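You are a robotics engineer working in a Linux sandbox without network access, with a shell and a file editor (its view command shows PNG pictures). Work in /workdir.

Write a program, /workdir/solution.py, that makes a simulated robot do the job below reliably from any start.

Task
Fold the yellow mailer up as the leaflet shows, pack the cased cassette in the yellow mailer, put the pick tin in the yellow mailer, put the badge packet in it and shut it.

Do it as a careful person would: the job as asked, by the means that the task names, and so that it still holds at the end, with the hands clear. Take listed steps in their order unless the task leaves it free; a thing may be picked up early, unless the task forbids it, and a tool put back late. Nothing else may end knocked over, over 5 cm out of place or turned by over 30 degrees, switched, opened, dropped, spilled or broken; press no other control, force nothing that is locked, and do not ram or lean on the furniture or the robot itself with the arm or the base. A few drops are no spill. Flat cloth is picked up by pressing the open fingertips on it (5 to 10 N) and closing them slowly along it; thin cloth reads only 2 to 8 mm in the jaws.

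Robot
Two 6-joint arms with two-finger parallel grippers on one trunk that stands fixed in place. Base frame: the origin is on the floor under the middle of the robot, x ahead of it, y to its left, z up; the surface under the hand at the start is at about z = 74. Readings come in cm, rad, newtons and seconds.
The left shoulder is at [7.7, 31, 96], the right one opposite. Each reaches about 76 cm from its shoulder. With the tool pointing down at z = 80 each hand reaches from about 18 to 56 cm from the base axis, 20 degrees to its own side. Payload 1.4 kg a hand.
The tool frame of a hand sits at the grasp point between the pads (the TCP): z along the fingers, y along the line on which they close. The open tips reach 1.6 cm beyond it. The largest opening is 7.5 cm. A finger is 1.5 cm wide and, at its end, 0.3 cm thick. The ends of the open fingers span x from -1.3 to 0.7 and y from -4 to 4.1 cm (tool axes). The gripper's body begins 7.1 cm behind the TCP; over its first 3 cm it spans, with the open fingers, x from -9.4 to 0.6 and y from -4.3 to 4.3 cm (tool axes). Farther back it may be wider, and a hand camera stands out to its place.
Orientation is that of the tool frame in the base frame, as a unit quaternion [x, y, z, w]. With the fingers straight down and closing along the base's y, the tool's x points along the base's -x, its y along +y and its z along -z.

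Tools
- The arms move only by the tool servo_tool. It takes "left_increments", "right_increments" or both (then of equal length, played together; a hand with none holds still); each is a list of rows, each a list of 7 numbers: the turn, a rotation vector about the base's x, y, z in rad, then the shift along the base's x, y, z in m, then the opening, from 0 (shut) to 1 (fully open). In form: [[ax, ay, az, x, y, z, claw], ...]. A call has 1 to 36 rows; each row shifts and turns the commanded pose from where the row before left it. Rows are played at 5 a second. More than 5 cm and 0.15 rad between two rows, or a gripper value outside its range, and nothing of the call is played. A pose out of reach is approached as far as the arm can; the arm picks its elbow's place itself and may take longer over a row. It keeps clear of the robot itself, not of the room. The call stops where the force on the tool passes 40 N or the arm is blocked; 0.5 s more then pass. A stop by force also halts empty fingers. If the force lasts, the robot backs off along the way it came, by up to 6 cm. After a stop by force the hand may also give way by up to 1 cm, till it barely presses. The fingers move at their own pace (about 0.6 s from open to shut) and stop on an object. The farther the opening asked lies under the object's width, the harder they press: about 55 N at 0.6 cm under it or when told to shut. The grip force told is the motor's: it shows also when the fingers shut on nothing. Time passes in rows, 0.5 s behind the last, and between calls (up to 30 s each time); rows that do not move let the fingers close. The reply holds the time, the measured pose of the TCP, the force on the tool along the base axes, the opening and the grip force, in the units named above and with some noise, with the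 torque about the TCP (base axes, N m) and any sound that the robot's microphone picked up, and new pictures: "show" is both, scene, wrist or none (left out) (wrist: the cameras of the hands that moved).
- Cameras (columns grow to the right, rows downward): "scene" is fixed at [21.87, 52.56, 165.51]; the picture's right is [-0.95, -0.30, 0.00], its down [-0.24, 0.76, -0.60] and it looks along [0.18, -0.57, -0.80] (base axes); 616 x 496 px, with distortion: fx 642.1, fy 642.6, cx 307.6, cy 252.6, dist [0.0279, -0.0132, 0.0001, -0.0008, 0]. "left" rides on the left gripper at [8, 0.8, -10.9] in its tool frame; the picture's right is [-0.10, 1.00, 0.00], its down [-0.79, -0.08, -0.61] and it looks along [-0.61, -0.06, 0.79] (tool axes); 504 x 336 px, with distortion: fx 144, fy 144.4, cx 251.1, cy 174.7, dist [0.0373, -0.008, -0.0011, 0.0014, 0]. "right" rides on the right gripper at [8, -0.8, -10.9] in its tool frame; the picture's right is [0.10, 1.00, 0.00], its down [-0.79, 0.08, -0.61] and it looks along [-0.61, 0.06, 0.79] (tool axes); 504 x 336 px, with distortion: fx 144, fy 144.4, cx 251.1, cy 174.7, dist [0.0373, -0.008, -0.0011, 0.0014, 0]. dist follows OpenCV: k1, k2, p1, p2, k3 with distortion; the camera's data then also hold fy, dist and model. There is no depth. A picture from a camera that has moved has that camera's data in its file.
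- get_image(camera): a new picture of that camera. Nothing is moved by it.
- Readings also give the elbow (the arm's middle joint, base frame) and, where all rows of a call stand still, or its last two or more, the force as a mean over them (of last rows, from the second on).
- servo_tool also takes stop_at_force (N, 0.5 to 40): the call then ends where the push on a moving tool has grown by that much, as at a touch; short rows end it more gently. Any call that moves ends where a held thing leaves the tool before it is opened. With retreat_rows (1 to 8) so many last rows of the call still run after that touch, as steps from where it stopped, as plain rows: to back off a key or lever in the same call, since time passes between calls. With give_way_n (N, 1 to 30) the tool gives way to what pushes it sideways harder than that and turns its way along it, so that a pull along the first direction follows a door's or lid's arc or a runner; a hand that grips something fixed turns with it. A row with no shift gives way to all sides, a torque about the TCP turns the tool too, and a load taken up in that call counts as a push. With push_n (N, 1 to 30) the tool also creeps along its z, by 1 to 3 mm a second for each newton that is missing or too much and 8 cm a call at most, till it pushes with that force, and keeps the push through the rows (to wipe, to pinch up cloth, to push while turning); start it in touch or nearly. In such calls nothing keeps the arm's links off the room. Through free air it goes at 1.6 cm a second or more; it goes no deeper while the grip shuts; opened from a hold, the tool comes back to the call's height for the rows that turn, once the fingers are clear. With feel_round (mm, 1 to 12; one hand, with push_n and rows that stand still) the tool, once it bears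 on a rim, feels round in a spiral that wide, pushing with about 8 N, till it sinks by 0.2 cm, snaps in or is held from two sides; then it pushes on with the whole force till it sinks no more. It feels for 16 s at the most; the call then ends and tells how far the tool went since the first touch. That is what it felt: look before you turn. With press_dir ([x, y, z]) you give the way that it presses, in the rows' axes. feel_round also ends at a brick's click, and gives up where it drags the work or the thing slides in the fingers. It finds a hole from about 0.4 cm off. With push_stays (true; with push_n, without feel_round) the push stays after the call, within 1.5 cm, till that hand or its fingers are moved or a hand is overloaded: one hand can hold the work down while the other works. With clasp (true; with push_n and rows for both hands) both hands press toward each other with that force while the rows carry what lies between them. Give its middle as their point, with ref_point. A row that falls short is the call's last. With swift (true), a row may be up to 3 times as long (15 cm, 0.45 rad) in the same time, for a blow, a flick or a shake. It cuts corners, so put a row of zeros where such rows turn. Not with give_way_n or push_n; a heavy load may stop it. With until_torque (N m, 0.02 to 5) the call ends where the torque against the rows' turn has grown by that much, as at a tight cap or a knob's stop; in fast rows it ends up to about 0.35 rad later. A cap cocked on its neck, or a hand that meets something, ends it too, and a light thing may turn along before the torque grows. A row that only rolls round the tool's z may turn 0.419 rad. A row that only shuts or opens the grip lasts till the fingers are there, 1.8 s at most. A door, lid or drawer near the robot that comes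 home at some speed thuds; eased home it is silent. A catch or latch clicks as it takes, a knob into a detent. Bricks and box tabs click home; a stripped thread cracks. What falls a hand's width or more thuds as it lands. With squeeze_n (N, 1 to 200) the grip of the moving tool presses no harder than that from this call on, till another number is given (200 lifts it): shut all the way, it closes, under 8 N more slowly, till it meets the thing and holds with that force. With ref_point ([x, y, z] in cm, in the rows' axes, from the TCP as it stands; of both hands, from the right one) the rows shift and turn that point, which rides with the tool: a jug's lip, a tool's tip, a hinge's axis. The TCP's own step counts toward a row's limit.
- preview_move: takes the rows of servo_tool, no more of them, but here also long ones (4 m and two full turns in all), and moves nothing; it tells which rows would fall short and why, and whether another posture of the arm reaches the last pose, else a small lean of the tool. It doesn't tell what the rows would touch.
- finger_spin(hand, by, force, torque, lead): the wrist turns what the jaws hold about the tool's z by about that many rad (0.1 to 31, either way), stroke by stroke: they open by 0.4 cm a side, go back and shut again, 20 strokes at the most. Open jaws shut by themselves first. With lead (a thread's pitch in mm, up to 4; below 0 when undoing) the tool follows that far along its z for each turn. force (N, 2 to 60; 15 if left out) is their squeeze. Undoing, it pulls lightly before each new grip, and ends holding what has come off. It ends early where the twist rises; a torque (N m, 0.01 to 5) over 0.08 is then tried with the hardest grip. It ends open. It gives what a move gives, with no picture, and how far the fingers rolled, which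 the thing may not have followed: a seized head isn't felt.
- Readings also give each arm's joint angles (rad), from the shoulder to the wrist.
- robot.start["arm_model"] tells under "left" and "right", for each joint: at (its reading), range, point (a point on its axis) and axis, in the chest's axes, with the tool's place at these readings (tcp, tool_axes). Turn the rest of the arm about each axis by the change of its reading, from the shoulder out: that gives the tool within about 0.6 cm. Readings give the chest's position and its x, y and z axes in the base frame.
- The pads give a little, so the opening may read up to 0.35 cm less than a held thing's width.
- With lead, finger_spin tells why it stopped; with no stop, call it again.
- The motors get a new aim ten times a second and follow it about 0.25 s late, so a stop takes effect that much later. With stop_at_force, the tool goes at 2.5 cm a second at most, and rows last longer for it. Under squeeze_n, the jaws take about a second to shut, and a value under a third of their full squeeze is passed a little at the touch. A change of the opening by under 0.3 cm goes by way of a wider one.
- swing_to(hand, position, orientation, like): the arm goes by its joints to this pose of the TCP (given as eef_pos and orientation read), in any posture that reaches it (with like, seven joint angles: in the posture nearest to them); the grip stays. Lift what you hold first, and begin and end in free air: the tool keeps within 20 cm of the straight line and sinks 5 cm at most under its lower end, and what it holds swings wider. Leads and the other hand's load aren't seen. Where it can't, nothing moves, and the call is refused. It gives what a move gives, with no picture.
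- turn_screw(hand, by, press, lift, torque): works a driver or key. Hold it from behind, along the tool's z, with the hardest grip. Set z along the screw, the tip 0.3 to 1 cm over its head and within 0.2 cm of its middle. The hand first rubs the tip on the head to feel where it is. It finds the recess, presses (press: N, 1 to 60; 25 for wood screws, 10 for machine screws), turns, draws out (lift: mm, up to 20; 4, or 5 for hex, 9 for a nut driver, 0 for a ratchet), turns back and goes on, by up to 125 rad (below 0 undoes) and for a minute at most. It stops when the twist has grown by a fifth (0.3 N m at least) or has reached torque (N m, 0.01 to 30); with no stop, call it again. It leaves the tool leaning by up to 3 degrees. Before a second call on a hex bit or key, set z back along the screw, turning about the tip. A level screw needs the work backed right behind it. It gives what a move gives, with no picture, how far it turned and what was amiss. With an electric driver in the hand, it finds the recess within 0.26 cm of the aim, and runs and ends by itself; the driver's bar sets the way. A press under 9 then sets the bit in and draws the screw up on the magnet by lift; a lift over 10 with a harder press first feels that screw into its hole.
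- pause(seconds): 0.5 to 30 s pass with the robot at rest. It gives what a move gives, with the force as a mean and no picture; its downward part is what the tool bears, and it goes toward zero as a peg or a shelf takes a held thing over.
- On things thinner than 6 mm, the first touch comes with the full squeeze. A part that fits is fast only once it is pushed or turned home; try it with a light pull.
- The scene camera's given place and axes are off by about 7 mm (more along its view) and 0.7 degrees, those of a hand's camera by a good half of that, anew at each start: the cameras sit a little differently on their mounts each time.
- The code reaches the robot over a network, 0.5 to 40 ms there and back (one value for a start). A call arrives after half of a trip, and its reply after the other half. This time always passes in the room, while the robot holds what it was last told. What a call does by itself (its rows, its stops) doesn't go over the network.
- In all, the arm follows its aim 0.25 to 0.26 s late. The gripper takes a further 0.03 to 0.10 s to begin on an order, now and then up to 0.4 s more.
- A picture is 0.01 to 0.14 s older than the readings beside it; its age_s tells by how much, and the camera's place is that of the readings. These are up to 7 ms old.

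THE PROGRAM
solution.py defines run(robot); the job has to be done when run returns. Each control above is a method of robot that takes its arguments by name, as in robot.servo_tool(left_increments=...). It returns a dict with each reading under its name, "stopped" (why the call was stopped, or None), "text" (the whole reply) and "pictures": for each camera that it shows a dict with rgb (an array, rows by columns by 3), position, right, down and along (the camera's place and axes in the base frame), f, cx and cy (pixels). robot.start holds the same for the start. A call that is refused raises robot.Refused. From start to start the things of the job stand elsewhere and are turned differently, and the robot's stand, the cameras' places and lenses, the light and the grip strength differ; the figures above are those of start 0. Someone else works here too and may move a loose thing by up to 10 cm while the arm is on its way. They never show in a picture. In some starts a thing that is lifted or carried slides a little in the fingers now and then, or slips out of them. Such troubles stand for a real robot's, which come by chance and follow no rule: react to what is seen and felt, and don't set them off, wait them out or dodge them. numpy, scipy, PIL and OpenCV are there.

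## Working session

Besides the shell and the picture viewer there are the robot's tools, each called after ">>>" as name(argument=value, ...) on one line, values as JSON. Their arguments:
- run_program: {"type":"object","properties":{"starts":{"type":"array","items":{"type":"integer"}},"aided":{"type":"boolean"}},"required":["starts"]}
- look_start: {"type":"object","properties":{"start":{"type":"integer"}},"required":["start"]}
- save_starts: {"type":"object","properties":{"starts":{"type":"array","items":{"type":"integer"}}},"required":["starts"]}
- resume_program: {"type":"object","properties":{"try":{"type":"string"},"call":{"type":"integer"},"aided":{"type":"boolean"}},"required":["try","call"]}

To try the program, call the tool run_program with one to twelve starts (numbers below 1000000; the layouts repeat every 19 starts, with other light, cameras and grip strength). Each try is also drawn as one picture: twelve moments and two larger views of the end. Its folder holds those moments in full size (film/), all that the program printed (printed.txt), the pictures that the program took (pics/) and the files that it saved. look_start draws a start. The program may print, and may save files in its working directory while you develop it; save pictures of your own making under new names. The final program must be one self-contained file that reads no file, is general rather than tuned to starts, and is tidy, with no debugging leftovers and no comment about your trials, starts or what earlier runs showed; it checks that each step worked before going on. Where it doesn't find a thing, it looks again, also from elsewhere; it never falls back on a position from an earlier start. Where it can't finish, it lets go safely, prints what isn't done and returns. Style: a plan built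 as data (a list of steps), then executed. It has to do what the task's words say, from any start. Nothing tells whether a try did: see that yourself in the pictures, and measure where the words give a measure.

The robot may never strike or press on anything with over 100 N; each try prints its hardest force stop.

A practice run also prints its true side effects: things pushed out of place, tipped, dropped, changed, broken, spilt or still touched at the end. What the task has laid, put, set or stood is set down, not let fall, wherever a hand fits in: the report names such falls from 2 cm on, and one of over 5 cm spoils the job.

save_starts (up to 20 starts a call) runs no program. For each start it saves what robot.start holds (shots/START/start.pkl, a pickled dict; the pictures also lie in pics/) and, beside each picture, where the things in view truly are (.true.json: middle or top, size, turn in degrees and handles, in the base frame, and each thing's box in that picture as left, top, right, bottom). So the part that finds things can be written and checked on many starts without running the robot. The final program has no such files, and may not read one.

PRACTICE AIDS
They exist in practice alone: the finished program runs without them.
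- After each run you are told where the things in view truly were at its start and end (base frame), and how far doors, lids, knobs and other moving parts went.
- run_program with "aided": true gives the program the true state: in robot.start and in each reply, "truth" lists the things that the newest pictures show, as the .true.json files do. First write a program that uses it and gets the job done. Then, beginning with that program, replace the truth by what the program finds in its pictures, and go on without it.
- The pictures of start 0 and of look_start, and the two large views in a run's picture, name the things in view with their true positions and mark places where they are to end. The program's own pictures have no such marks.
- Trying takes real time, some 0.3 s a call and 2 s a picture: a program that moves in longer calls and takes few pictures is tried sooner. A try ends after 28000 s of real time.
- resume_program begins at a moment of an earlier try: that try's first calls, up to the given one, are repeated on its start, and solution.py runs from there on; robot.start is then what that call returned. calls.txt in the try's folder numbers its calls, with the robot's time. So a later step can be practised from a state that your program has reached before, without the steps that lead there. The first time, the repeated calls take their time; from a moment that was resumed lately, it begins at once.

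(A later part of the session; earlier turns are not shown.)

```bash
cd /workdir && cat dev/g_items.py
```

```text
# ---------------------------------------------------------------- steps: looking round and making room

def survey(job):
    """Looks at the blank from several sides, which also calibrates the arms, then finds the rest."""
    mailer = job.mailer
    views = job.views()
    mailer.search(views, 25, 180)
    middle = np.clip(mailer.pose[1, 3], -12, 2)
    for x, aside, height, yaw, lean, toward in [(38, 12, 15, 0, 10, 0), (42, 17, 14, 0, 55, 90), (32, 15, 15, 70, 10, 0),
                                                (45, 12, 16, 0, 50, 0), (38, 29, 22, 0, 20, 0)]:
        job.move({side: [(put((x, middle - sign * aside, TABLE + height), attitude(sign * yaw, lean, sign * toward)), JAWS)]
                  for side, sign in SIDES.items()}, WORLD, rest=2)
        views += job.views()
    mailer.search(views[::2], 12, 40)
    mailer.errors = mailer.fit(views, np.geomspace(6, 0.5, 14), (3, 3, 0.1, 1, 1, 10))[0]
    if not mailer.track(views, 1, {}) or min(np.divide(*mailer.support(views[camera::3])) for camera in range(3)) < 0.6:
        raise Trouble("the cameras do not agree on the flat mailer")
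    for item in job.items.values():
        if item.search(views[:3] + views[-6:]) < 0.62:
            find(job, item)
    job.room = Room(views, mailer, job.items.values())


def find(job, item):
    """Looks for an item from more and more places."""
    sign = SIDES[item.side]
    for x, aside in [(None, None), (36, 26), (46, 19), (30, 14), (44, 34), (30, 34)]:
        if x:
            job.travel(item.side, put((x, job.middle - sign * aside, TABLE + 22), attitude(0, 25, 0)), JAWS, rest=2)
        if item.search(job.views("scene", item.side)) > 0.62:
            return
    raise Trouble(f"the {item.name} is not to be seen")


def is_too_far(job, item):
    """Whether a flat item lies beyond all grasps that are steep enough to be sure."""
    grasps = [grasp for grasp in all_grasps() if not grasp.short and grasp.lean <= 30]
    return item.size[2] < 3 and not any(job.hands.reaches(item.side, item.pose @ holding(item, grasp, True))
                                        for grasp in grasps)


def draw_near(job, item):
    """Puts the fingertips behind or on a flat item and slides it toward the arm."""
    def hand(ahead, z, lean=45):
        x, y, _ = item.pose[:3, 3] - job.hands.arm[side].points[0]
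        azimuth = np.degrees(np.arctan2(y, x))
        point = level(item.pose)[:3, 3] + ahead * heading(azimuth) + z * Z
        return put(point, attitude(azimuth, lean, azimuth))

    side = item.side
    job.travel(side, hand(-10, 15, 35), 2.5, rest=2)
    find(job, item)
    ahead = next((ahead for ahead in range(5, -3, -1) if job.hands.reaches(side, hand(ahead, 0.7), hand(ahead, 5))), None)
    if ahead is None:
        raise Trouble(f"the {item.name} is out of reach")
    job.go(side, (hand(ahead, 5), 2.5), base=WORLD)
    job.go(side, (hand(ahead, 0.7), 2.5), (hand(ahead - 9, 0.5, 38), 2.5), base=WORLD, step=1)
    job.go(side, (hand(ahead - 9, 6, 35), 2.5), (hand(-16, 15, 25), 2.5), base=WORLD, rest=2)
    find(job, item)


def is_hemmed_in(job, item):
    """Whether the fingers cannot get down round a flat item."""
    return item.size[2] < 3 and (item.stuck or not any(can_take(job, item, item.pose, grasp, job.box)
                                                       for grasp in all_grasps()))


def draw_clear(job, item):
    """Presses the shut fingers on a flat item and slides it to the nearest open place."""
    def hand(pose, z, lean):
        x, y, _ = item.pose[:3, 3] - job.hands.arm[side].points[0]
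        azimuth = np.degrees(np.arctan2(y, x))
        return put(pose[:3, 3] + (item.size[2] / 2 + z) * Z, attitude(azimuth, lean, azimuth))

    def way_to(shift, lean):
        beyond = frame(1.2 * shift) @ item.pose
        return [hand(item.pose, 7, lean), hand(item.pose, -1.2, lean), hand(beyond, -1.2, lean), hand(beyond, 7, lean)]

    def is_open(place):
        around = item.footprint(place, 1, 3)
        return (job.room.is_free(around).all() and not any(other.covers(around, 0).any() for other in job.loose(item))
                and (job.packing or not job.mailer.covers(carry(invert(job.mailer.pose), item.footprint(place, 0, 0))).any())
                and any(can_take(job, item, place, grasp, job.box) for grasp in all_grasps()[:6]))

    side = item.side
    shifts = [distance * heading(angle) for distance in range(3, 14, 2) for angle in range(0, 360, 30)]
    ways = (way_to(shift, lean) for shift in shifts if is_open(frame(shift) @ item.pose) for lean in (25, 40, 0))
    way = next((way for way in ways if job.is_clear(side, way, job.box, 0)), None)
    if way is None:
        raise Trouble(f"there is no room round the {item.name}")
    above, pressed, *rest = way
    job.travel(side, above, 0, rest=1)
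    if descend(job, side, [raised(pressed, 4.5), raised(pressed, 2.2), pressed], 0) < 2.2:
        job.go(side, *[(pose, 0) for pose in rest], base=WORLD, step=1)
    item.stuck = False
    job.stand_by(side)
    find(job, item)


def free_up(job, item):
    """Slides a flat item to where it can be picked up, if it cannot be where it lies."""
    if is_too_far(job, item):
        draw_near(job, item)
        job.stand_by(item.side)
    elif is_hemmed_in(job, item):
        draw_clear(job, item)


def gather(job):
    for item in job.items.values():
        free_up(job, item)


def all_in_reach(job):
    return not any(is_too_far(job, item) or is_hemmed_in(job, item) for item in job.items.values())


def flat_place(job, y):
    """Where the blank is to lie for folding: on the table's edge at most, and short of what stands behind."""
    return squared(min(max(35, job.room.near + 6), job.room.far(y) - 32), y)


# Where the leaning hands pass low over the table, as (half width, from y, to y) in the blank's frame.
SWEPT_LOW = [(27, -3, 19)]
SWEPT_TALL = {"ears": [(35.5, 8.5, 29), (29.5, -1.5, 9), (26.5, -16, 0)], "walls": [(36.5, -16, 9), (22, 0, 33)]}


def barred(job, item, middle, stages):
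    """A test for the points that the blank or a hand will sweep over in these stages of the work at this y."""
    flat = flat_place(job, middle)
    places = [blend(job.mailer.pose, flat, share) for share in np.linspace(0, 1, 6)] + [squared(41, middle)]
    places = [invert(place) for place in places]
    swept = [area for stage in stages for area in SWEPT_TALL[stage]] if item.size[2] > 3 else SWEPT_LOW

    def test(points):
        x, y, _ = carry(invert(flat), points).T
        return (any(np.any((abs(x) < half) & (low < y) & (y < high)) for half, low, high in swept)
                or any(job.mailer.covers(carry(place, points)).any() for place in places))
    return test


def in_the_way(job, middle, stage, margin):
    """The items that have to be moved before a stage, the outermost first."""
    items = [item for item in job.items.values() if (stage == "ears" or item.size[2] > 3)
             and (barred(job, item, middle, [stage])(item.footprint(item.pose, margin, margin))
                  or item.size[2] < 3 and not can_pack(job, item, item.pose, margin))]
    return sorted(items, key=lambda item: -abs(item.pose[1, 3] - middle))


def way_out(job, item, middle, stage):
    """A way to take an item to where it can stay for the rest of the folding, or at least for this stage."""
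    lasting = stage == "ears" and item.size[2] > 3 and way_aside(job, item, barred(job, item, middle, SWEPT_TALL))
    return lasting or way_aside(job, item, barred(job, item, middle, [stage]))


def choose_middle(job):
    """Picks the y for the folding that needs few things moved, with a place for each of them."""
    def trouble(middle):
        moves = len(in_the_way(job, middle, "ears", 1) + in_the_way(job, middle, "walls", 1))
        return 10 * moves + abs(middle - job.mailer.pose[1, 3]) / 2 + (middle + 4) ** 2 / 4

    def homeless(middle):
        poses, count = {item: item.pose for item in job.items.values()}, 0
        for item in in_the_way(job, middle, "ears", 0.5):
            way = way_out(job, item, middle, "ears")
            count += way is None
            item.pose = way[1] if way else item.pose
        for item, pose in poses.items():
            item.pose = pose
        return count

    counts = {}
    for middle in sorted(range(-12, 5, 2), key=trouble):
        counts[middle] = homeless(middle)
        if not counts[middle]:
            break
    job.middle = min(counts, key=counts.get)


def make_room(job, stage):
    for item in in_the_way(job, job.middle, stage, 0.5):
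        free_up(job, item)
        if way_out(job, item, job.middle, stage):
            move_aside(job, item, lambda: way_out(job, item, job.middle, stage))


def has_room(job, stage):
    return not any(is_hemmed_in(job, item) or way_out(job, item, job.middle, stage)
                   for item in in_the_way(job, job.middle, stage, -0.5))


def square_up(job):
    """Slides the blank to its place under the fingertips of both hands. It slips, so they go farther than it has to."""
    job.look(2)
    if is_square(job):
        return
    place = flat_place(job, job.middle)
    ends = np.array([[-12, 0, 0], [12, 0, 0]])
    shares = np.linspace(0, min(1.6, 12 / abs(carry(job.towards(place), ends) - ends).max()), 8)

    def path_for(x, y, lean):
        rotation = job.towards(place)[:3, :3] @ attitude(90, lean, 90 + np.sign(x) * 30)
        return [put(carry(job.towards(place, share), (x, y, 0)), rotation) for share in shares]

    spots = {}
    for side, sign in SIDES.items():
        choices = [(sign * x, y, lean) for lean in (0, 15, 30) for x, y in ((12, 0), (10, 6), (16, 0), (10, -5), (9, 12))]
        spots[side] = job.easiest(side, choices, lambda spot: [raised(pose, z) for pose in path_for(*spot) for z in (0, 12)])
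    job.move({side: [(raised(path_for(*spots[side])[0], 12), 0)] for side in SIDES})
    job.look(2)
    job.move({side: [(raised(path_for(*spots[side])[0], 2), 0)] for side in SIDES})
    job.move({side: [(raised(path_for(*spots[side])[0], -1.2), 0)] for side in SIDES}, step=1.0)
    job.drag({side: [raised(pose, -1.2) for pose in path_for(*spots[side])[1:]] for side in SIDES})
    job.mailer.pose = job.mailer.pose @ job.towards(place, shares[-1] / 1.6)
    job.stand_by()
    job.look(3)


def is_square(job):
    offset = gap(job.mailer.pose, flat_place(job, job.middle))
    return np.hypot(*offset[:2]) < 2.5 and abs(np.degrees(offset[5])) < 6


# ---------------------------------------------------------------- steps: picking and packing

Grasp = namedtuple("Grasp", "skew short lean flip")

PACKING_PLACE = squared(40, -3)


def packing_grasps(item, skews=(0, 12, -12)):
    """The grasps with which the wrist passes the upright lid."""
    leans = (20, 26) if item.size[0] < 8 else (0, 10) if item.size[2] > 3 else [0]
    return [Grasp(*values) for values in product(skews, [0], leans, (0, 180))]


def all_grasps():
    return [Grasp(*values) for values in product((0, 12, -12, 24, -24), (0, 1.5), (0, 15, 30, -20, -30, 40), (0, 180))]


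def holding(item, grasp, skewed=False):
    """The tool's pose in an item's frame. A skewed grasp turns the item square as the fingers shut."""
    height = max(item.size[2] - 2.5, 0.3 + 0.65 * np.sin(np.radians(abs(grasp.lean))))
    tool = put((-grasp.short, 0, height - item.size[2] / 2), attitude(*np.array([grasp.skew * skewed, grasp.lean, grasp.skew * skewed])))
    return frame(rotation=turn(Z, grasp.flip)) @ tool


def hovering(job, item, tool, box):
    """Where the hand can take its last look, or None; a standing item shows its colour only from the side."""
    aside = tool[:3, 1] * np.sign(tool[1, 1])
    poses = [frame(7 * Z + distance * aside) @ tool for distance in ((12, -12, 8) if item.size[2] > 3 else [0])]
    return next((pose for pose in poses if pose[1, 3] > -50 and job.is_clear(item.side, [pose], box)), None)


def can_take(job, item, pose, grasp, box):
    tool = pose @ holding(item, grasp, True)
    tips = carry(tool, list(product((-2, 0.7), (-4.3, 4.3), [1])))
    return ((item.size[2] > 3 or job.room.is_free(item.footprint(pose, -2, 1.3)).all())
            and not any(other.covers(tips, 0).any() for other in job.loose(item))
            and job.is_clear(item.side, [tool, raised(tool, 9)], box) and hovering(job, item, tool, box) is not None)


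def packing_poses(job, item, grasp):
    """In the mailer's frame: the tool beside the box, over it and down in it.
    A standing cassette goes along the back wall; the lying things go on the floor, or on a lying cassette."""
    cassette, height = job.items["cased cassette"], CARD + item.size[2] / 2
    if item.size[2] > 3:
        place = frame((item.slot, 3.4, height), turn(X, 6) @ turn(Z, 180))
    elif item is cassette:
        place = frame((item.slot, 0, height), turn(Z, 180))
    else:
        place = frame((item.slot, -1.1, height + cassette.size[2] * (cassette.size[2] < 3)), turn(Z, 90))
    tool = place @ holding(item, grasp._replace(flip=0))
    above = frame((0, -2.4 * (item.size[2] > 3), 10)) @ tool
    return frame((SIDES[item.side] * 19 - item.slot, -2, 1)) @ above, above, tool


def way_in(job, item, pose, box, **limits):
    """A grasp for packing an item that lies at this pose, and the way from there to the box; None if there is none."""
    for grasp in packing_grasps(item, **limits):
        if can_take(job, item, pose, grasp, box):
            start = raised(pose @ holding(item, grasp, True), 5)
            way = job.way_round(item.side, start, box @ packing_poses(job, item, grasp)[0], box)
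            if way:
                return grasp, [start, *way]
    return None


def can_pack(job, item, pose, margin, **limits):
    """Whether an item could be packed from a pose, even if the box came to stand a little nearer to it than planned."""
    box = frame(unit((pose - PACKING_PLACE)[:3, 3] * (1, 1, 0)) * (1.5 + margin)) @ PACKING_PLACE
    return way_in(job, item, pose, box if job.box is None else job.box, **limits) is not None


def sidle_up(item, tool):
    """A way round an item that barely fits the jaws: one finger comes down beside it and pushes, the other follows."""
    def tipped(angle, push):
        aside = JAWS / 2 - item.size[1] / 2 + push
        return about(carry(tool, (0, JAWS / 2 - aside, 1.6)), along, angle) @ tool @ frame((0, -aside, 0))

    along = unit(np.cross(Z, tool[:3, 1]))
    return [raised(tipped(17, -1.4), 3), tipped(17, -1.4), tipped(17, 0.8), tipped(0, 1.3)]


def pick_up(job, item, plan):
    """Lifts an item, looking again just before. The plan gives a grasp and a place for it, which are returned."""
    side, opening = item.side, min(JAWS, item.size[1] + 3.3)
    for _ in range(4):
        way = plan()
        if way is None:
            raise Trouble(f"there is no way to move the {item.name}")
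        before, grasp = item.pose, way[0]
        tool = before @ holding(item, grasp, True)
        job.travel(side, hovering(job, item, tool, job.box), opening, rest=2)
        match, item.pose = item.fit(job.views(side), before)
        change = gap(before, item.pose)
        if match < 0.5:
            find(job, item)
        elif np.linalg.norm(change[:3]) < 2 and abs(change[5]) < 0.2:
            tool = item.pose @ holding(item, grasp, True)
            tight = opening - item.size[1] < 1.5
            poses = sidle_up(item, tool) if tight else [raised(tool, 4), raised(tool, 2), tool]
            job.go(side, (raised(tool, 6), opening), base=WORLD)
            if descend(job, side, poses, opening, 0.8 if tight else 1.5) > 1.4:
                item.stuck = True
                raise Trouble(f"the fingers do not get down beside the {item.name}")
            job.pinch(side, item.size[1] - 0.5, item.size[1] + 0.4, squeeze_n=25)
            job.go(side, (raised(poses[-1], 4), 0), base=WORLD, step=1.5)
            return way
    raise Trouble(f"the {item.name} keeps moving")


def descend(job, side, poses, opening, step=1.5):
    """Takes a hand down through poses as long as nothing holds it up; returns how far it stays above the last."""
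    for pose in poses:
        job.go(side, (pose, opening), base=WORLD, step=step, rest=1)
        height = job.hands.pose(side)[2, 3]
        if height > pose[2, 3] + 1.6:
            break
    return height - poses[-1][2, 3]


def lower(job, item, tool, above):
    """Takes the held item down till the tool is at this pose; returns how far it stays above that."""
    job.go(item.side, (above, 0), base=WORLD, step=3)
    job.check_hold(item.side, item.size[1] - 0.5, item.size[1] + 0.4)
    return descend(job, item.side, [raised(tool, 4), raised(tool, 2), tool], 0)


def release(job, item, above):
    opening = min(JAWS, job.hands.width(item.side) + 1.0)
    job.grip(item.side, opening, rest=2)
    job.go(item.side, (above, opening), base=WORLD, step=1.5, squeeze_n=200)


def set_down(job, item, tool):
    lower(job, item, tool, raised(tool, 4))
    release(job, item, raised(tool, 4))


def free_places(job, item, is_barred):
    """Places on the item's side of the table from which it can be packed, the nearest first."""
    spots = product(np.arange(22, 62, 1.5), np.arange(6, 54, 1.5) * -SIDES[item.side])
    for x, y in sorted(spots, key=lambda xy: np.linalg.norm(xy - item.pose[:2, 3])):
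        centre = np.array([[x, y, TABLE]])
        if not job.room.is_free(centre).all() or is_barred(centre):
            continue
        for yaw in range(-80, 100, 20):
            place = frame((x, y, item.pose[2, 3]), turn(Z, yaw))
            fingers = item.footprint(place, 0.5, 2)
            if (job.room.is_free(fingers).all() and item.footprint(place, 0, 0)[:, 1].min() > job.room.right
                    and not any(other.covers(fingers, 0.5).any() for other in job.loose(item))
                    and not is_barred(item.footprint(place, 1.2, 1.2)) and can_pack(job, item, place, 1.2, skews=[0])):
                yield place
                yield place @ frame(rotation=turn(Z, 180))


def way_aside(job, item, is_barred):
    """A grasp, and a free place not barred to which it can take the item; None if there is none."""
    places = list(islice(free_places(job, item, is_barred), 100))
    for grasp in all_grasps():
        if places and can_take(job, item, item.pose, grasp, job.box):
            start = raised(item.pose @ holding(item, grasp, True), 4)
            for place in places:
                tool = place @ holding(item, grasp)
                between = [blend(start, raised(tool, 4), share) for share in (1, 0.75, 0.5, 0.25)]
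                if job.is_clear(item.side, [tool, *between], job.box):
                    return grasp, place
    return None


def move_aside(job, item, plan):
    grasp, item.pose = pick_up(job, item, plan)
    set_down(job, item, item.pose @ holding(item, grasp))
    job.stand_by(item.side)
    find(job, item)


def peek(job, item):
    """Looks into the box from above and notes whether the item is there."""
    job.go(item.side, (leaning(0, -2, 12, 15), 4), rest=2)
    views = job.look(1.5)
    reach = 2.2 if item.size[2] < 3 else 20
    item.packed = max(item.area_in_box(view, job.mailer.pose, reach) for view in views) > 4
    job.go(item.side, (leaning(SIDES[item.side] * 16, -4, 14, 20), 4))
    job.stand_by(item.side)


def pack(job, name):
    """Puts an item in the box. If it does not go down there, it is taken back to where it lay."""
    def near_box(points):
        return (abs(carry(invert(job.box), points)[:, 0]) < 19).any()

    item = job.items[name]
    if item.lifted:
        peek(job, item)
        if item.packed:
            return
    find(job, item)
    free_up(job, item)
    if way_in(job, item, item.pose, job.box) is None:
        move_aside(job, item, lambda: way_aside(job, item, near_box))
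    grasp, way = pick_up(job, item, lambda: way_in(job, item, item.pose, job.box))
    item.lifted = True
    job.go(item.side, *[(pose, 0) for pose in way], base=WORLD, step=3)
    job.check_hold(item.side, item.size[1] - 0.5, item.size[1] + 0.4)
    job.look(1.5)
    _, above, tool = (job.box @ pose for pose in packing_poses(job, item, grasp))
    if lower(job, item, tool, above) > 2.5:
        job.go(item.side, *[(pose, 0) for pose in [above, *way[::-1]]], base=WORLD, step=3)
        set_down(job, item, raised(way[0], -5))
        raise Trouble(f"the {name} does not go down into the box")
    release(job, item, above)
    peek(job, item)


def is_packed(job, name):
    return job.items[name].packed
```

```bash
cd /workdir && sed -n 1,300p dev/h_fold.py
```

```text
# ---------------------------------------------------------------- steps: folding up the tray

def springs_back_to(angle):
    """Where a fold comes to rest after it has been bent this far."""
    return 0.55 * (angle - 11)


def near_place(job):
    return squared(max(35, job.room.near + 6), job.middle)


def fold_back_ear(job, side):
    """One hand holds the blank; a finger of the other works the ear's edge up, slips under it and lays it right over."""
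    sign, helper, ear = SIDES[side], OTHER[side], f"{side} back ear"

    def finger(x, z, lean=62):
        return put((sign * x, 9.5, z), attitude(90, lean, 90 + sign * 90), -sign * 2.17), 3.75

    def arc(radius, angle):
        x, _, z = spot("right back ear", {"right back ear": angle}, 9 + radius, 0)
        return finger(x, z, max(52, 62 - angle / 10))

    job.move({side: [finger(17, 12, 40)], helper: [(leaning(-sign * 8, 2, 12, 25), 4)]})
    job.hold_down(helper, -sign * 3.5, 9.5, lean=10, opening=4, depth=3.8)
    job.go(side, finger(16.5, 4))
    for _ in range(4):
        job.expect(ear, job.folds[ear], 0, 60)
        job.look()
        job.go(side, finger(16, 2), finger(15.8, -0.6), step=1)
        job.go(side, finger(12.6, -0.5), step=0.5)
        if job.folds[ear] > 9:
            break
        job.go(side, *[arc(3.6 + angle / 80, angle) for angle in range(10, 61, 10)], step=0.8)
        job.go(side, finger(16.5, 4), step=1.5)
    else:
        raise Trouble(f"the finger does not get under the {ear}")
    job.expect(ear, 90, 0, 120)
    job.go(side, *[arc(3.8, angle) for angle in (*range(10, 171, 16), 180, 190)], step=1.2)
    job.go(side, finger(6, 4, 52), finger(8, 8, 52), step=2)
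    job.rise(helper, 6)
    job.move({side: [finger(16, 13, 35)], helper: [(frame((-sign * 10, -4, 7)) @ job.aim(helper), 4)]})
    job.look()


def back_ear_stands(job, side):
    return job.folds[f"{side} back ear"] > 72


def hold_flap(job):
    job.hold_down("left", -16.5, -2, lean=25, opening=JAWS, depth=1.7)


def take_back_ear(job, least_lean=0):
    """Pinches the right back ear, the handle for the back wall; returns the tool's pose and its lean."""
    def at(lean):
        return put(spot("right back ear", job.folds, 12.5, 10.9, CARD / 2), attitude(90, lean, 90), depth=0.9)

    job.rise("right")
    lean = job.easiest("right", np.arange(least_lean, 40, 5), lambda lean: [at(lean), raised(at(lean), 7)])
    job.go("right", (raised(at(lean), 7), 3), rest=1)
    job.look()
    job.go("right", (raised(at(lean), 4), 3), (at(lean), 3), step=1.5)
    job.pinch("right", 0.1, 0.6)
    if job.folds["base"] < 5:
        return at(lean), lean
    wall = job.folds["back wall"]
    angles = np.linspace(wall - job.folds["base"], wall + 3, 5)
    job.go("right", *[(with_back_wall(job, at(lean), angle), 0) for angle in angles], step=1.5)
    job.folds["base"] = 0
    hold_flap(job)
    leave_back_ear(job)
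    return take_back_ear(job, least_lean)


def leave_back_ear(job):
    job.grip("right", 3, rest=1)
    job.go("right", (raised(backed(job.aim("right"), 4), 3), 3), step=2)


def with_back_wall(job, tool, angle):
    """Where a tool that holds the back wall gets to as that is turned to an angle."""
    return placement("back wall", {"back wall": angle}) @ invert(placement("back wall", job.folds)) @ tool


def forward_place(job, x, wall):
    """A place near this x from which the lid, raised with the back wall, stays short of what stands behind."""
    x = max(x + max(0, job.middle) / 2, job.room.near + 10.5)
    return squared(min(x, job.room.far(job.middle) - 32 + 0.27 * wall), job.middle)


def crease_back_wall(job, rest, forward):
    """Bends the back wall up so that it stays at an angle; takes the mailer forward unless that needs another go."""
    tool, lean = take_back_ear(job)
    job.rise("left")
    start = job.folds["back wall"]
    top = min(11 + (rest + 6) / 0.55, start + 62 - lean)
    end = max(start, springs_back_to(top))
    place = forward_place(job, forward, end) if forward and (end > rest + 1 or start > rest - 4) else near_place(job)
    job.expect("back wall", start, 0, 70)
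    # The table's friction helps the bend when the mailer is pulled, and twists the ear out of line when it is pushed.
    pulled = place[0, 3] < job.mailer.pose[0, 3]
    job.go("right", *[(job.towards(place, share * pulled) @ with_back_wall(job, tool, start + share * (top - start)), 0)
                      for share in np.linspace(0, 1, 9)[1:]], step=1.5, rest=10)
    job.go("right", *[(job.towards(place, pulled) @ with_back_wall(job, tool, angle), 0)
                      for angle in np.linspace(top, end + 5, 5)[1:]], step=1.5)
    job.go("right", (job.towards(place) @ with_back_wall(job, tool, end + 2), 0), step=1.5)
    job.mailer.pose, job.folds["back wall"] = place, end
    if end < 40:
        hold_flap(job)
    leave_back_ear(job)
    job.look(1.5)


def back_wall_stays(job, rest, forward):
    behind = forward and forward_place(job, forward, rest)[0, 3] - job.mailer.pose[0, 3] > 2.5
    return job.folds["back wall"] > rest - 4 and not behind


def crease_front_wall(job):
    """The left hand holds the front wall down while the right tips the rest of the blank up."""
    def thumb(z, x=-7):
        return put((x, -7.6, z), attitude(0, 20, 0)), 0

    def tipped(angle):
        return about(np.array([0, -5.9, CARD / 2]), X, angle) @ tool, 0

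    tool, _ = take_back_ear(job)
    job.rise("left")
    job.go("left", thumb(12, -10), thumb(8), thumb(1.5))
    job.go("left", thumb(-1.8), step=0.7)
    top = job.easiest("right", range(72, 40, -4), lambda angle: [tipped(angle)[0]])
    job.expect("front wall", 22, 0, 50)
    job.go("right", *[tipped(angle) for angle in np.linspace(0, top, 9)[1:]], step=1.5, rest=10)
    job.go("right", *[tipped(angle) for angle in np.linspace(top, 24, 6)[1:]], step=2)
    job.go("left", thumb(3), thumb(12, -12))
    job.go("right", *[tipped(angle) for angle in (16, 8, 0)], step=2, rest=2)
    job.look(1.5)
    hold_flap(job)
    leave_back_ear(job)


def front_wall_is_creased(job):
    return job.folds["front wall"] > 15


def stand_front_wall(job):
    """The left hand pinches the front wall's edge and bends it far over, so that it springs back to upright."""
    def hand(angle, tilt, opening, along=5.5, inward=CARD / 2, slant=45, outer=False, sink=0.0):
        axes = np.c_[np.cross(Z, heading(90 - slant)), Z, heading(90 - slant)]
        rotation = placement("front wall", {"front wall": tilt})[:3, :3] @ axes
        point = spot("front wall", {"front wall": angle}, -6, -5.9 - along, inward) - sink * Z
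        return put(point, rotation, -opening / 2 * outer), opening

    def under():
        start = job.folds["front wall"]
        return hand(start, max(55, start), 4, 5.8, -0.9, outer=True)[0]

    job.move({"right": [(leaning(14, 0, 14, 20), 3)], "left": [(put((-12, -10, 13), attitude(45, 20, 45)), 4)]})
    job.go("left", (backed(under(), 5), 4), step=3, rest=1)
    job.look()
    start = job.folds["front wall"]
    job.expect("front wall", start, 0, 120)
    job.go("left", (backed(under(), 4), 4), (under(), 4), step=1)
    first = max(60, start)
    job.go("left", hand(max(40, start), max(58, start), 2.5, inward=0, outer=True), hand(first, first, 0, sink=0.8),
           step=0.7, rest=2)
    job.check_hold("left", 0.1, 0.6)
    place = near_place(job)
    job.go("left", *[(job.towards(place, min(1, (angle - first) / (115 - first))) @ hand(angle, angle, 0, sink=0.2 + angle / 150)[0], 0)
                     for angle in np.linspace(first, 126, 8)[1:]], step=1.5)
    job.mailer.pose, job.folds["front wall"] = place, 122
    job.expect("front wall", 122, 90, 140)
    job.look(1.5)
    job.hold_down("right", 4.6, 3, lean=10, opening=1.5, depth=3.6, asides=[35])
    job.expect("front wall", 86, 30, 120)
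    job.go("left", hand(140, 120, 2.4, 6.2, 0, outer=True), hand(152, 108, 3.3, 6.4, 0, 40, True),
           hand(166, 96, 3.8, 6.4, 0, 38, True), step=1)
    job.go("left", hand(180, 94, 3.8, 6.6, 0, 38, True), step=0.7)
    job.hands.wait(15)
    off = hand(80, 90, 3.8, 6.2, -0.7, 38, True)[0]
    job.go("left", *[hand(angle, 90, 3.8, 6.2, 0, 38, True) for angle in range(165, 89, -15)], (off, 3.8),
           (backed(off, 5), 3.8), step=1.5)
    for side in SIDES:
        job.expect(f"{side} front ear", -10, -30, 20)
    job.stand_by("left")
    job.look()


def front_wall_stands(job):
    return job.folds["front wall"] > 74


def fold_front_ear(job, side):
    """One hand holds the blank; the other pinches the ear from above and turns it right round."""
    sign, ear = SIDES[side], f"{side} front ear"

    def hand(angle, turned=None, wall=None):
        folds = {**job.folds, "front wall": wall or job.folds["front wall"]}
        rotation = placement(ear, {**folds, ear: turned or angle})[:3, :3] @ np.c_[-sign * X, sign * Z, Y]
        return put(spot(ear, {**folds, ear: angle}, sign * 12.9, -10.7, CARD / 2), rotation)

    job.hold_down(OTHER[side], -sign * 16.5, 0, lean=0, opening=JAWS, depth=2.0)
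    job.rise(side)
    first = max(28, job.folds[ear])
    job.go(side, (backed(hand(job.folds[ear], first), 7), 4), rest=1)
    job.look()
    start = job.folds[ear]
    job.expect(ear, 90, -20, 130)
    job.go(side, (backed(hand(start, first), 5), 4), (hand(start, first), 4), step=1.5)
    job.go(side, (hand(first), 0), step=0.7, rest=2)
    job.check_hold(side, 0.1, 0.6)
    job.go(side, *[(hand(angle), 0) for angle in np.linspace(first, 168, 13)[1:]], step=1, rest=15)
    # An ear on a wall that leans outward would prop the side wall's top up, so the wall is left leaning inward.
    job.go(side, *[(hand(angle), 0) for angle in range(150, 89, -12)], (hand(90, wall=97), 0), step=1, rest=2)
    job.grip(side, 3, rest=1)
    job.go(side, (raised(job.aim(side), 8), 3), step=2)
    job.folds["front wall"] = 86
    job.look()


def front_ear_stands(job, side):
    return 75 < job.folds[f"{side} front ear"] < 110


def hold_back_wall_up(job):
    if job.folds["base"] < 5 and job.folds["left outer wall"] < 15:
        hold_flap(job)
    tool, _ = take_back_ear(job, np.clip(job.folds["back wall"] - 36, 0, 30))      # leaves room for the left hand
    job.rise("left", 9)
    start, place = job.folds["back wall"], near_place(job)
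    job.go("right", *[(job.towards(place, share) @ with_back_wall(job, tool, start + share * (95 - start)), 0)
                      for share in np.linspace(0, 1, 7)[1:]], step=1.5, rest=5)
    job.mailer.pose = place
    job.expect("back wall", 92, 32, 104)
    job.look(2)
    if job.folds["back wall"] < 84:
        raise Trouble("the back wall did not come up")


def take_side_wall(job, side, y=2.5, z=4.0, lean=45):
    """Pinches a finished side wall; returns the tool's pose."""
    x = SIDES[side] * 8.95
    job.go(side, (leaning(x, y - 2, 12, lean), 3.2), (leaning(x, y, z, lean), 3.2), step=2)
    job.pinch(side, 0.6, 1.4)
    return leaning(x, y, z, lean)


def wall_hand(side, x, z, lean, opening):
    """A hand at a side wall with the inner face of its outer finger at a point, leant toward the box."""
    sign = SIDES[side]
    return put((sign * x, 0.5, z), turn(Y, sign * lean) @ attitude(90, 30, 90), sign * opening / 2), opening


def lift_side_wall(job, side, held):
    """The other hand rolls the box, so that a finger gets under the long flap and stands it up."""
    sign, helper = SIDES[side], OTHER[side]

    def under(outer, bend, along):
        folds = {"right outer wall": outer, "right wall top": bend, "right inner wall": bend}
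        return wall_hand(side, *spot("right inner wall", folds, 17.32 + along, 0)[::2], min(55, 38 + outer / 2.5), 0)

    rolled = about(np.array([-sign * 9.32, 0, 0]), Y, -sign * 9) @ held
    job.move({helper: [(rolled, 0)], side: [wall_hand(side, 26.5, 9, 25, 0)]}, step=2)
    job.go(side, wall_hand(side, 26, 1.3, 32, 0), wall_hand(side, 24, 1.2, 40, 0), wall_hand(side, 21.8, 1.4, 46, 0), step=1.5)
    job.move({helper: [(held, 0)], side: [under(25, 4, 3.2)]}, step=1)
    job.go(side, *[under(angle, angle / 8, 2.8) for angle in (40, 55, 70, 85)], step=1.5)
    job.folds.update({f"{side} wall top": 6, f"{side} inner wall": 5})
    job.expect(f"{side} outer wall", 84, 0, 100)
    job.look()
    if job.folds[f"{side} outer wall"] < 65:
        raise Trouble(f"the {side} wall did not come up")


def over_wall(side, angle, radius, lean, opening, ahead=0.0):
    """A hand with a finger on the long flap as that is folded over the top of a side wall by an angle."""
    x, _, z = np.array([9.32, 0, 7.46]) + turn(Y, -angle) @ [-ahead, 0, radius]
    return wall_hand(side, x, z, lean, opening)


def catching_path(side):
    """The way of a hand onto a side wall that has been rolled before and has sprung half open."""
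    return [wall_hand(side, *place, 6.4) for place in ((19, 15, 40), (14, 12, 52), (12, 9.5, 55), (7, 10, 45))]


def curling_path(side):
    return [over_wall(side, *values) for values in
            ((70, 4.1, 28, 6.4, 0.5), (95, 4.5, 14, 6.4, 0.5), (120, 5.0, 0, 5.8, 0.4), (138, 5.8, -10, 5.6, 0.3))]


def curl_side_wall(job, side, held):
    """One finger rolls the long flap inward and down while the other stays outside the wall."""
    if job.folds[f"{side} wall top"] + job.folds[f"{side} inner wall"] < 45:
        lift_side_wall(job, side, held)
        path = [over_wall(side, *values) for values in ((10, 3.4, 55, 3), (20, 3.5, 52, 5.5), (45, 3.8, 42, 6.2, 0.4))]
    else:
        first, *path = catching_path(side)
        job.go(side, first)
    job.go(side, *path, step=1.2)
```

```bash
cd /workdir && sed -n 300,600p dev/h_fold.py; cat dev/i_plan.py
```

```text
    job.go(side, *path, step=1.2)
    job.go(side, *curling_path(side), step=1)
    job.folds.update({f"{side} outer wall": 90, f"{side} wall top": 95, f"{side} inner wall": 42})


def seat_side_wall(job, side):
    """Squeezes the inner wall against the outer, then presses the wall down with the palm till its tabs click home."""
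    def squeezing(opening):
        x, _, z = np.array([9.5, 0, 7.6]) + turn(Y, -15) @ [-opening, 0, -4.9]
        return wall_hand(side, x, z, -15, opening)

    def astride(z, opening, back=0.0):
        return leaning(SIDES[side] * 8.9, 0.5 - back, z, 33), opening

    clicks = job.hands.clicks
    job.go(side, squeezing(4.6), squeezing(1.6), step=0.5)
    for slack in (1.0, 0.85, 1.15):
        job.grip(side, 0, rest=3)
        job.go(side, astride(3, 0), step=0.5)
        job.check_hold(side, 0.6, 1.4)
        job.grip(side, slack, rest=3)
        for depth in np.arange(1, 6.1, 0.7):
            job.go(side, astride(-depth, slack, depth / 4), step=0.5)
            if job.hands.force(side)[2] > 25:
                break
        job.go(side, astride(2.5, slack), step=1)
        if job.hands.clicks > clicks:
            break
    else:
        job.go(side, *[*catching_path(side), *curling_path(side)][::-1], step=1.2)
        raise Trouble(f"the tabs of the {side} wall do not click home")
    job.go(side, astride(3, 2.5), step=1)
    for part in ("outer wall", "wall top", "inner wall", "front ear", "back ear"):
        job.folds[f"{side} {part}"] = 90
        job.mailer.locked.add(f"{side} {part}")


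def leave_side_wall(job, side):
    """Opens the fingers and draws them out, tipped away from the other hand."""
    sign = SIDES[side]
    tipped = about(np.array([sign * 8.95, 0, 6.5]), Y, sign * 14) @ job.aim(side)
    job.grip(side, 3.2, rest=1)
    job.go(side, (tipped, 3.2), (frame((sign * 1.5, -2, 7)) @ tipped, 3.2), step=2)
    job.stand_by(side)


def roll_wall(job, side):
    """Rolls a side wall in over the ears. The first needs the back wall held up, the second is held by the first."""
    if side == "left":
        hold_back_wall_up(job)
        curl_side_wall(job, side, about(np.array([0, 5.9, CARD / 2]), X, -4) @ job.aim("right"))
    else:
        curl_side_wall(job, side, take_side_wall(job, "left", z=4.2, lean=52))
        leave_side_wall(job, "left")
        job.look()
    seat_side_wall(job, side)
    leave_side_wall(job, side)
    if side == "left":
        leave_back_ear(job)
        job.stand_by("right")
    job.expect("back wall", 85, 30, 95)
    job.look(2)


def wall_is_rolled(job, side):
    return f"{side} inner wall" in job.mailer.locked and job.folds["back wall"] > 76


def box_is_at(job, place):
    offset = gap(job.mailer.pose, place)
    return np.hypot(*offset[:2]) < 2.5 and abs(np.degrees(offset[5])) < 6


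def take_box(job):
    """Pinches the box's left wall, clear of the lid's wing."""
    job.look(1.5)
    take_side_wall(job, "left", *((2.5, 3.5) if job.folds["lid"] < 8 else (-2.2, 5)))


def slide_box(job, place):
    job.go("left", (job.towards(place) @ job.aim("left"), 0), step=1.5, rest=2)
    job.mailer.pose = place


def move_box(job, place):
    take_box(job)
    slide_box(job, place)
    leave_side_wall(job, "left")
    job.look(1.5)


def place_box(job):
    job.middle = PACKING_PLACE[1, 3]
    move_box(job, PACKING_PLACE)
    job.packing = True


def box_is_placed(job):
    return box_is_at(job, PACKING_PLACE)


# ---------------------------------------------------------------- steps: shutting the lid

SHUTTING_PLACE = squared(41.5, -1)

# Where the hands pinch the wings, in the flat blank: at different heights, so that they pass each other.
WING_PINCH = {"right": (13.3, 20.7), "left": (-12.7, 18.4)}


def crease_tuck(job):
    """The left hand holds the box while the right pinches the tuck flap and bends it forward."""
    def hand(lid, tuck, opening, tilt=None):
        folds = {**job.folds, "lid": lid, "tuck": tuck}
        axes = np.c_[np.cross(Z, -heading(55)), Z, -heading(55)]
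        rotation = placement("tuck", {**folds, "tuck": tilt or tuck})[:3, :3] @ axes
        return put(spot("tuck", folds, 4, 28.95, CARD / 2), rotation), opening

    job.packing = False
    take_box(job)
    slide_box(job, squared(39, -3))
    job.look()
    lid, tuck = job.folds["lid"], job.folds["tuck"]
    job.expect("tuck", 46, 0, 70)
    job.go("right", (backed(hand(lid, tuck, 5, tuck + 15)[0], 5.5), 5))
    job.go("right", hand(lid, tuck, 5, tuck + 12), step=1.5)
    job.go("right", hand(3, tuck + 6, 0), rest=2)
    job.check_hold("right", 0.1, 0.6)
    job.go("right", *[hand(3 - angle / 8.4, angle, 0) for angle in np.linspace(tuck + 6, 92, 7)[1:]], step=1.5)
    job.go("right", *[hand((48 - angle) / 6, angle, 0) for angle in (80, 65, 48)], step=1.5)
    job.go("right", hand(0, 48, 4), (backed(hand(0, 48, 4)[0], 5), 4), step=2)
    job.go("right", (leaning(20, -3, 22, 30), 4))
    slide_box(job, SHUTTING_PLACE)
    leave_side_wall(job, "left")
    job.look(1.5)


def tuck_is_creased(job):
    return job.folds["tuck"] > 35


def enter_wings(job):
    """Both hands pinch the lid's wings, fold them in and start them between the walls. One then presses the lid on."""
    def hand(side, wing, lid, tilt=0):
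        sign, name = SIDES[side], f"{side} lid wing"
        if side in grips:
            return placement(name, {**job.folds, "lid": lid, name: wing}) @ grips[side]
        wing = max(wing, start[name])
        fingers = -heading(90 - sign * 48)
        axes = np.c_[np.cross(sign * Z, fingers), sign * Z, fingers]
        rotation = placement(name, {**start, "lid": lid, name: max(wing, tilt)})[:3, :3] @ axes
        return put(spot(name, {**start, "lid": lid, name: wing}, *WING_PINCH[side], CARD / 2), rotation)

    def both(opening, *states, back=0, **options):
        job.move({side: [(backed(hand(side, *state), back), opening) for state in states] for side in SIDES}, **options)

    def way_off(side, lid):
        clear = backed(hand(side, 90, lid), 3.5)
        return [hand(side, 90, lid), clear, frame((SIDES[side] * 7, 0, 2)) @ clear @ frame(rotation=turn(Y, 15))]

    def leave_wing(side):
        job.go(side, *[(pose, 2.5) for pose in way_off(side, low)], step=2)
        job.stand_by(side)

    def on_tuck(lid, tuck, off=0.2):
        return put(spot("tuck", {**start, "lid": lid, "tuck": tuck}, 2.5, 27.75, -off), attitude(90, 15, 90)), 0

    def measure_wings():
        """Measures the wings, and notes where on them the hands have got hold."""
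        job.expect("lid", half, half - 14, half + 10)
        for side in SIDES:
            job.expect(f"{side} lid wing", 91, 60, 112)
        job.look()
        for side in SIDES:
            grips[side] = invert(placement(f"{side} lid wing", job.folds)) @ job.aim(side)
        return {side: job.folds[f"{side} lid wing"] for side in SIDES}

    job.look(1.5)
    if not box_is_at(job, SHUTTING_PLACE):
        move_box(job, SHUTTING_PLACE)
    start, grips = dict(job.folds), {}
    lid, half = start["lid"], max(start["lid"], 102 - start["back wall"])
    both(5, (0, lid, 18), back=5, rest=1)
    job.look()
    both(5, (0, lid, 14), step=1.5)
    both(0, (8, lid), rest=2)
    for side in SIDES:
        job.check_hold(side, 0.1, 0.6)
    both(0, *[(wing, lid) for wing in (15, 30, 45, 60, 72, 84)], (90, (lid + half) / 2), (95, half), step=1.5, rest=2)
    wings = measure_wings()
    for _ in range(2):
        if min(wings.values()) < 89:
            for side in sorted(SIDES, key=wings.get, reverse=True):
                poses = [hand(side, wing, job.folds["lid"]) for wing in (95, 92, 90)]
                free = next((pose for pose in poses if job.hands.gets_to(side, job.mailer.pose @ pose)), job.aim(side))
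                job.go(side, (free, 0), step=1, rest=2)
            wings = measure_wings()
    low = min(job.easiest(side, np.arange(120, 109, -2) - start["back wall"], lambda angle: way_off(side, angle))
              for side in SIDES)
    job.move({side: [(hand(side, min(95, wings[side] + 3), angle), 0) for angle in np.linspace(job.folds["lid"], low, 4)[1:]]
              for side in SIDES}, step=0.7, rest=2)
    job.folds["lid"] = low
    leave_wing("right")
    job.go("right", (leaning(18, -4, 24, 20), 0), on_tuck(low, start["tuck"], 4))
    job.go("right", on_tuck(low, start["tuck"] + 6), step=1)
    leave_wing("left")
    job.go("right", *[on_tuck(angle, 44 + angle / 4) for angle in np.linspace(low, 72, 9)[1:]], step=0.8, rest=5)
    job.go("right", (raised(job.aim("right"), 9), 0), step=1.5)
    job.stand_by()
    job.expect("lid", 42, 0, 70)
    job.expect("tuck", 45, 20, 80)
    for side in SIDES:
        job.expect(f"{side} lid wing", 86, 35, 95)
    job.look(1.5)


def wings_are_in(job):
    return job.folds["lid"] > 30 and all(job.folds[f"{side} lid wing"] > 72 for side in SIDES)


def fork_pose(y, z, lean, opening=JAWS, finger=1):
    """The right hand, opening toward the lid, with the tip of its front (1) or rear (-1) finger at a place."""
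    rotation = turn(X, lean) @ turn(Y, 20) @ attitude(180)
    return frame((0, y, z) - rotation @ [0.7, finger * opening / 2, 1.6], rotation)


def lift_lid(job):
    """Raises the lid by the edge of the tuck flap, till that flap can swing in over the front wall."""
    def under(lid, ahead=1.3):
        _, y, z = spot("tuck", {**job.folds, "lid": lid}, 0, 31.55)
        return fork_pose(y + ahead, z - 1.9, 42), JAWS

    lid = job.folds["lid"]
    job.go("right", (raised(under(lid, -2)[0], 10), JAWS), under(lid, -2), step=3)
    job.go("right", *[under(angle) for angle in np.linspace(lid, 36, 6)], under(36, -3), step=1)
    job.go("right", (raised(job.aim("right"), 7), JAWS))
    job.stand_by("right")
    job.expect("lid", 45, 10, 90)
    job.expect("tuck", 45, 20, 80)
    job.look(1.5)


def shut_lid(job):
    """The left hand backs the box. The right one forks the tuck flap, steers it behind the front wall and presses."""
    def prop(x, y, z):
        return put((x, y, z), attitude(0, 54, 0)), 5.5

    def fork(y, z, lean, opening=JAWS, finger=1, step=0.6):
        pose = fork_pose(y, z, lean, opening, finger)
        job.go("right", (frame(bias) @ pose, opening), step=step)
        reached = carry(invert(job.mailer.pose) @ job.hands.pose("right") @ invert(pose), (0, y, z))
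        bias[1:] = np.clip(bias + 0.7 * ((0, y, z) - reached), -2.5, 2.5)[1:]

    bias = np.zeros(3)
    job.look(1.5)
    if job.folds["lid"] + job.folds["back wall"] > 141:
        lift_lid(job)
    job.go("left", prop(-15, 9, 11), prop(-13, 11.2, 6), prop(3, 11.2, 5))
    job.go("left", prop(3, 9.2, 5), step=0.7)
    fork(-6, 21, 15, step=4)
    job.look(1.5)
    fork(-6, 15.8, 15, step=1)
    for y, z in ((-6.1, 14), (-5.5, 12.3), (-4.3, 11.2), (-4.1, 10.8)):
        fork(y, z, 18)
    for values in ((-4.1, 10.4, 22, 5.6), (-4.2, 9.4, 27, 5.3), (-4.4, 8.4, 32, 5.2), (-4.7, 8.3, 22, 5.3), (-5, 8.3, 12, 5.5)):
        fork(*values)
    bias[1] = 0
    for values in ((0.2, 9.3, 7, 6.3), (-0.2, 8.8, 2), (-0.6, 8, 0), (-0.6, 6.8, 0)):
        fork(*values, finger=-1)
    job.expect("lid", 95, 10, 100)
    job.expect("tuck", 84, 30, 100)
    job.go("right", (raised(job.aim("right"), 10), JAWS), step=1)
    job.go("left", prop(3, 11.2, 5), prop(-14, 11.2, 7))
    job.stand_by()
    job.look(1.5)


def lid_is_shut(job):
    return job.folds["lid"] + job.folds["back wall"] > 172


# ---------------------------------------------------------------- the plan

# A step's "springs" name the folds that move if it has to let go midway: likely angle, least and most.
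Step = namedtuple("Step", "title act check arguments springs tries", defaults=(None, (), {}, 4))

BACK = {"back wall": (25, 0, 70)}
LID = {"lid": (15, -10, 100), "tuck": (45, 20, 100), "left lid wing": (55, -5, 95), "right lid wing": (55, -5, 95)}


def sprung_wall(side):
    return {f"{side} outer wall": (48, 0, 92), f"{side} wall top": (45, 0, 92), f"{side} inner wall": (35, 0, 100)}


PLAN = [
    Step("find the mailer and the things to pack", survey),
    Step("bring far things within reach", gather, all_in_reach),
    Step("choose where to fold", choose_middle),
    Step("make room for folding", make_room, has_room, ("ears",), tries=6),
    Step("square the blank up", square_up, is_square, tries=6),
    Step("fold the left back ear", fold_back_ear, back_ear_stands, ("left",), {"left back ear": (45, 0, 120)}),
    Step("fold the right back ear", fold_back_ear, back_ear_stands, ("right",), {"right back ear": (45, 0, 120)}),
    Step("make room for rolling the walls", make_room, has_room, ("walls",)),
    Step("crease the back wall", crease_back_wall, back_wall_stays, (18, 38.5), BACK),
    Step("crease the front wall", crease_front_wall, front_wall_is_creased, (), {"front wall": (15, 0, 50)}),
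    Step("bend the back wall further", crease_back_wall, back_wall_stays, (33, None), BACK),
    Step("raise the back wall halfway", crease_back_wall, back_wall_stays, (44, 41), BACK),
    Step("stand the front wall up", stand_front_wall, front_wall_stands, (), {"front wall": (60, 0, 120)}),
    Step("fold the right front ear in", fold_front_ear, front_ear_stands, ("right",), {"right front ear": (45, -20, 130)}),
    Step("fold the left front ear in", fold_front_ear, front_ear_stands, ("left",), {"left front ear": (45, -20, 130)}),
    Step("roll the left wall in", roll_wall, wall_is_rolled, ("left",), {"back wall": (45, 20, 95), **sprung_wall("left")}),
    Step("roll the right wall in", roll_wall, wall_is_rolled, ("right",), sprung_wall("right")),
    Step("set the box in the middle", place_box, box_is_placed),
    Step("pack the cased cassette", pack, is_packed, ("cased cassette",), tries=6),
    Step("pack the pick tin", pack, is_packed, ("pick tin",), tries=6),
    Step("pack the badge packet", pack, is_packed, ("badge packet",), tries=6),
    Step("crease the tuck flap", crease_tuck, tuck_is_creased, (), {"lid": (0, -10, 20), "tuck": (25, 0, 70)}),
    Step("fold the lid's wings in", enter_wings, wings_are_in, (), LID),
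    Step("shut the lid", shut_lid, lid_is_shut, (), {"lid": (45, 10, 100), "tuck": (50, 20, 100)}),
]


def let_go(job):
    """Opens both hands a little, backs them off the work and takes them up."""
    hands = job.hands
    for side in SIDES:
        opening = min(JAWS, max(3, hands.width(side) + 1))
        now = hands.aim[side] = hands.pose(side)
        job.go(side, (now, opening), base=WORLD, rest=2)
        if now[2, 3] < TABLE + 12 and hands.reaches(side, backed(now, 4)):
            with suppress(Trouble):
                job.go(side, (backed(now, 4), opening), base=WORLD, step=1.5)
    job.stand_by()
    for side in SIDES:
        hands.reset(side)


def recover(job, step):
    """After trouble: lets go and sees how things now stand; tells whether that worked."""
    try:
        let_go(job)
        if job.room:
            for name, limits in step.springs.items():
                if name not in job.mailer.locked:
                    job.expect(name, *limits)
            job.look(3)
        return True
    except (Trouble, job.robot.Refused) as trouble:
        print(f"Trouble while letting go: {trouble}.")
        return False


def carry_out(job, step):
    """Tries a step till its check passes; tells whether it did."""
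    for _ in range(step.tries):
        try:
            step.act(job, *step.arguments)
            seen = True
        except (Trouble, job.robot.Refused) as trouble:
            print(f"Trouble ({step.title}): {trouble}.")
            seen = recover(job, step) and step.check is not None
        if seen and (step.check is None or step.check(job, *step.arguments)):
            return True
        print(f"Not yet done: {step.title}.")
    return False


def run(robot):
    job = Job(robot)
    for index, step in enumerate(PLAN):
        if not carry_out(job, step):
            print("Not done: " + "; ".join(rest.title for rest in PLAN[index:]) + ".")
            return
    print("The mailer is folded, packed and shut.")
```

```bash
cd /workdir && for i in $(seq 1 55); do if [ -s /tmp/dr_out.txt ]; then break; fi; sleep 10; done; cat /tmp/dr_out.txt
```

```text
0 x 21.0 1741 real mid -6 [3cas [45 -39]->[36 -39]] [3tin [65 20]->[60 17] lean 40] [7cas [36 -39]->[48 -36]] 
1 x 30.5 1679 real mid 2 [3cas [44 -31]->[37 -30]] [7cas [37 -30]->[53 -30] lean 15] 12:room l 3.9
2 x 30.5 1836 real DRAW[69 10] mid -6 [3cas [56 -41]->[37 -40] lean 15] [3tin [47 21]->[36 26]] [3pac [63 12]->[60 18] lean 40] [7cas [37 -41]->[49 -38]] 
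3 x 17.5 1709 mid -6 [3pac [37 21]->[52 24]] [3tin [40 9]->[58 15] lean 15] 
4 x 14.5 1756 real mid -6 [3cas [52 -38]->[32 -39] lean 15] [3pac [28 20]->[49 27]] [3tin [49 8]->[56 17] lean 15] [7cas [33 -39]->[48 -39]] 
5 x 21.0 1663 mid -6 [3pac [51 20]->[45 26]] [7cas [35 -38]->[51 -36]] 
6 x 17.5 1744 mid -4 [3cas [50 -36]->[33 -38]] [3tin [27 22]->[27 24]] [7cas [33 -38]->[49 -36]] 
7 x 25.5 1716 mid -6 [3tin [45 19]->[36 27]] [3pac [34 5]->[58 20]] 
8 x 29.5 1678 real mid 2 [3cas [57 -31]->[36 -32] lean 30] [7cas [37 -32]->[52 -30]] 
9 x 25.5 1156 mid -8 [3pac [42 17]->[31 23]] FAIL 19 there is no room round the pick tin [('pack', 422), ('free_up', 108)] 
10 x 17.0 1728 mid 2 [3cas [44 -30]->[31 -30]] [3pac [34 33]->[34 33]] [7cas [31 -30]->[49 -28]] 12:room l 4.0
11 x 22.5 1767 real mid -4 [3cas [49 -35]->[36 -36]] [3tin [42 25]->[43 27]] [3pac [33 21]->[30 26]] [7cas [36 -36]->[51 -33]] 
12 x 21.0 1700 mid -2 [3cas [41 -32]->[30 -33]] [7cas [30 -33]->[51 -32]] 
13 x 18.0 1708 mid 0 [3pac [22 34]->[24 32] lean 20] [3tin [50 20]->[55 21]] 
14 x 30.5 1774 real DRAW[70 14] mid -4 [3pac [51 26]->[51 27]] [3tin [62 14]->[59 18] lean 40] [7cas [47 -42]->[46 -44]] 
15 x 20.0 1695 mid 2 [3pac [39 22]->[54 24]] [3tin [56 13]->[60 27] lean 30] 
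16 x 30.0 1668 real mid -6 [3tin [47 17]->[34 26]] [3pac [38 5]->[60 14] lean 30] 
17 x 18.5 5 FAIL 1 there is no room round the pick tin [('gather', 113), ('free_up', 108)] 
18 x 16.0 1695 mid -4 [3tin [38 18]->[25 26]] [3pac [51 8]->[58 18] lean 15] 
```

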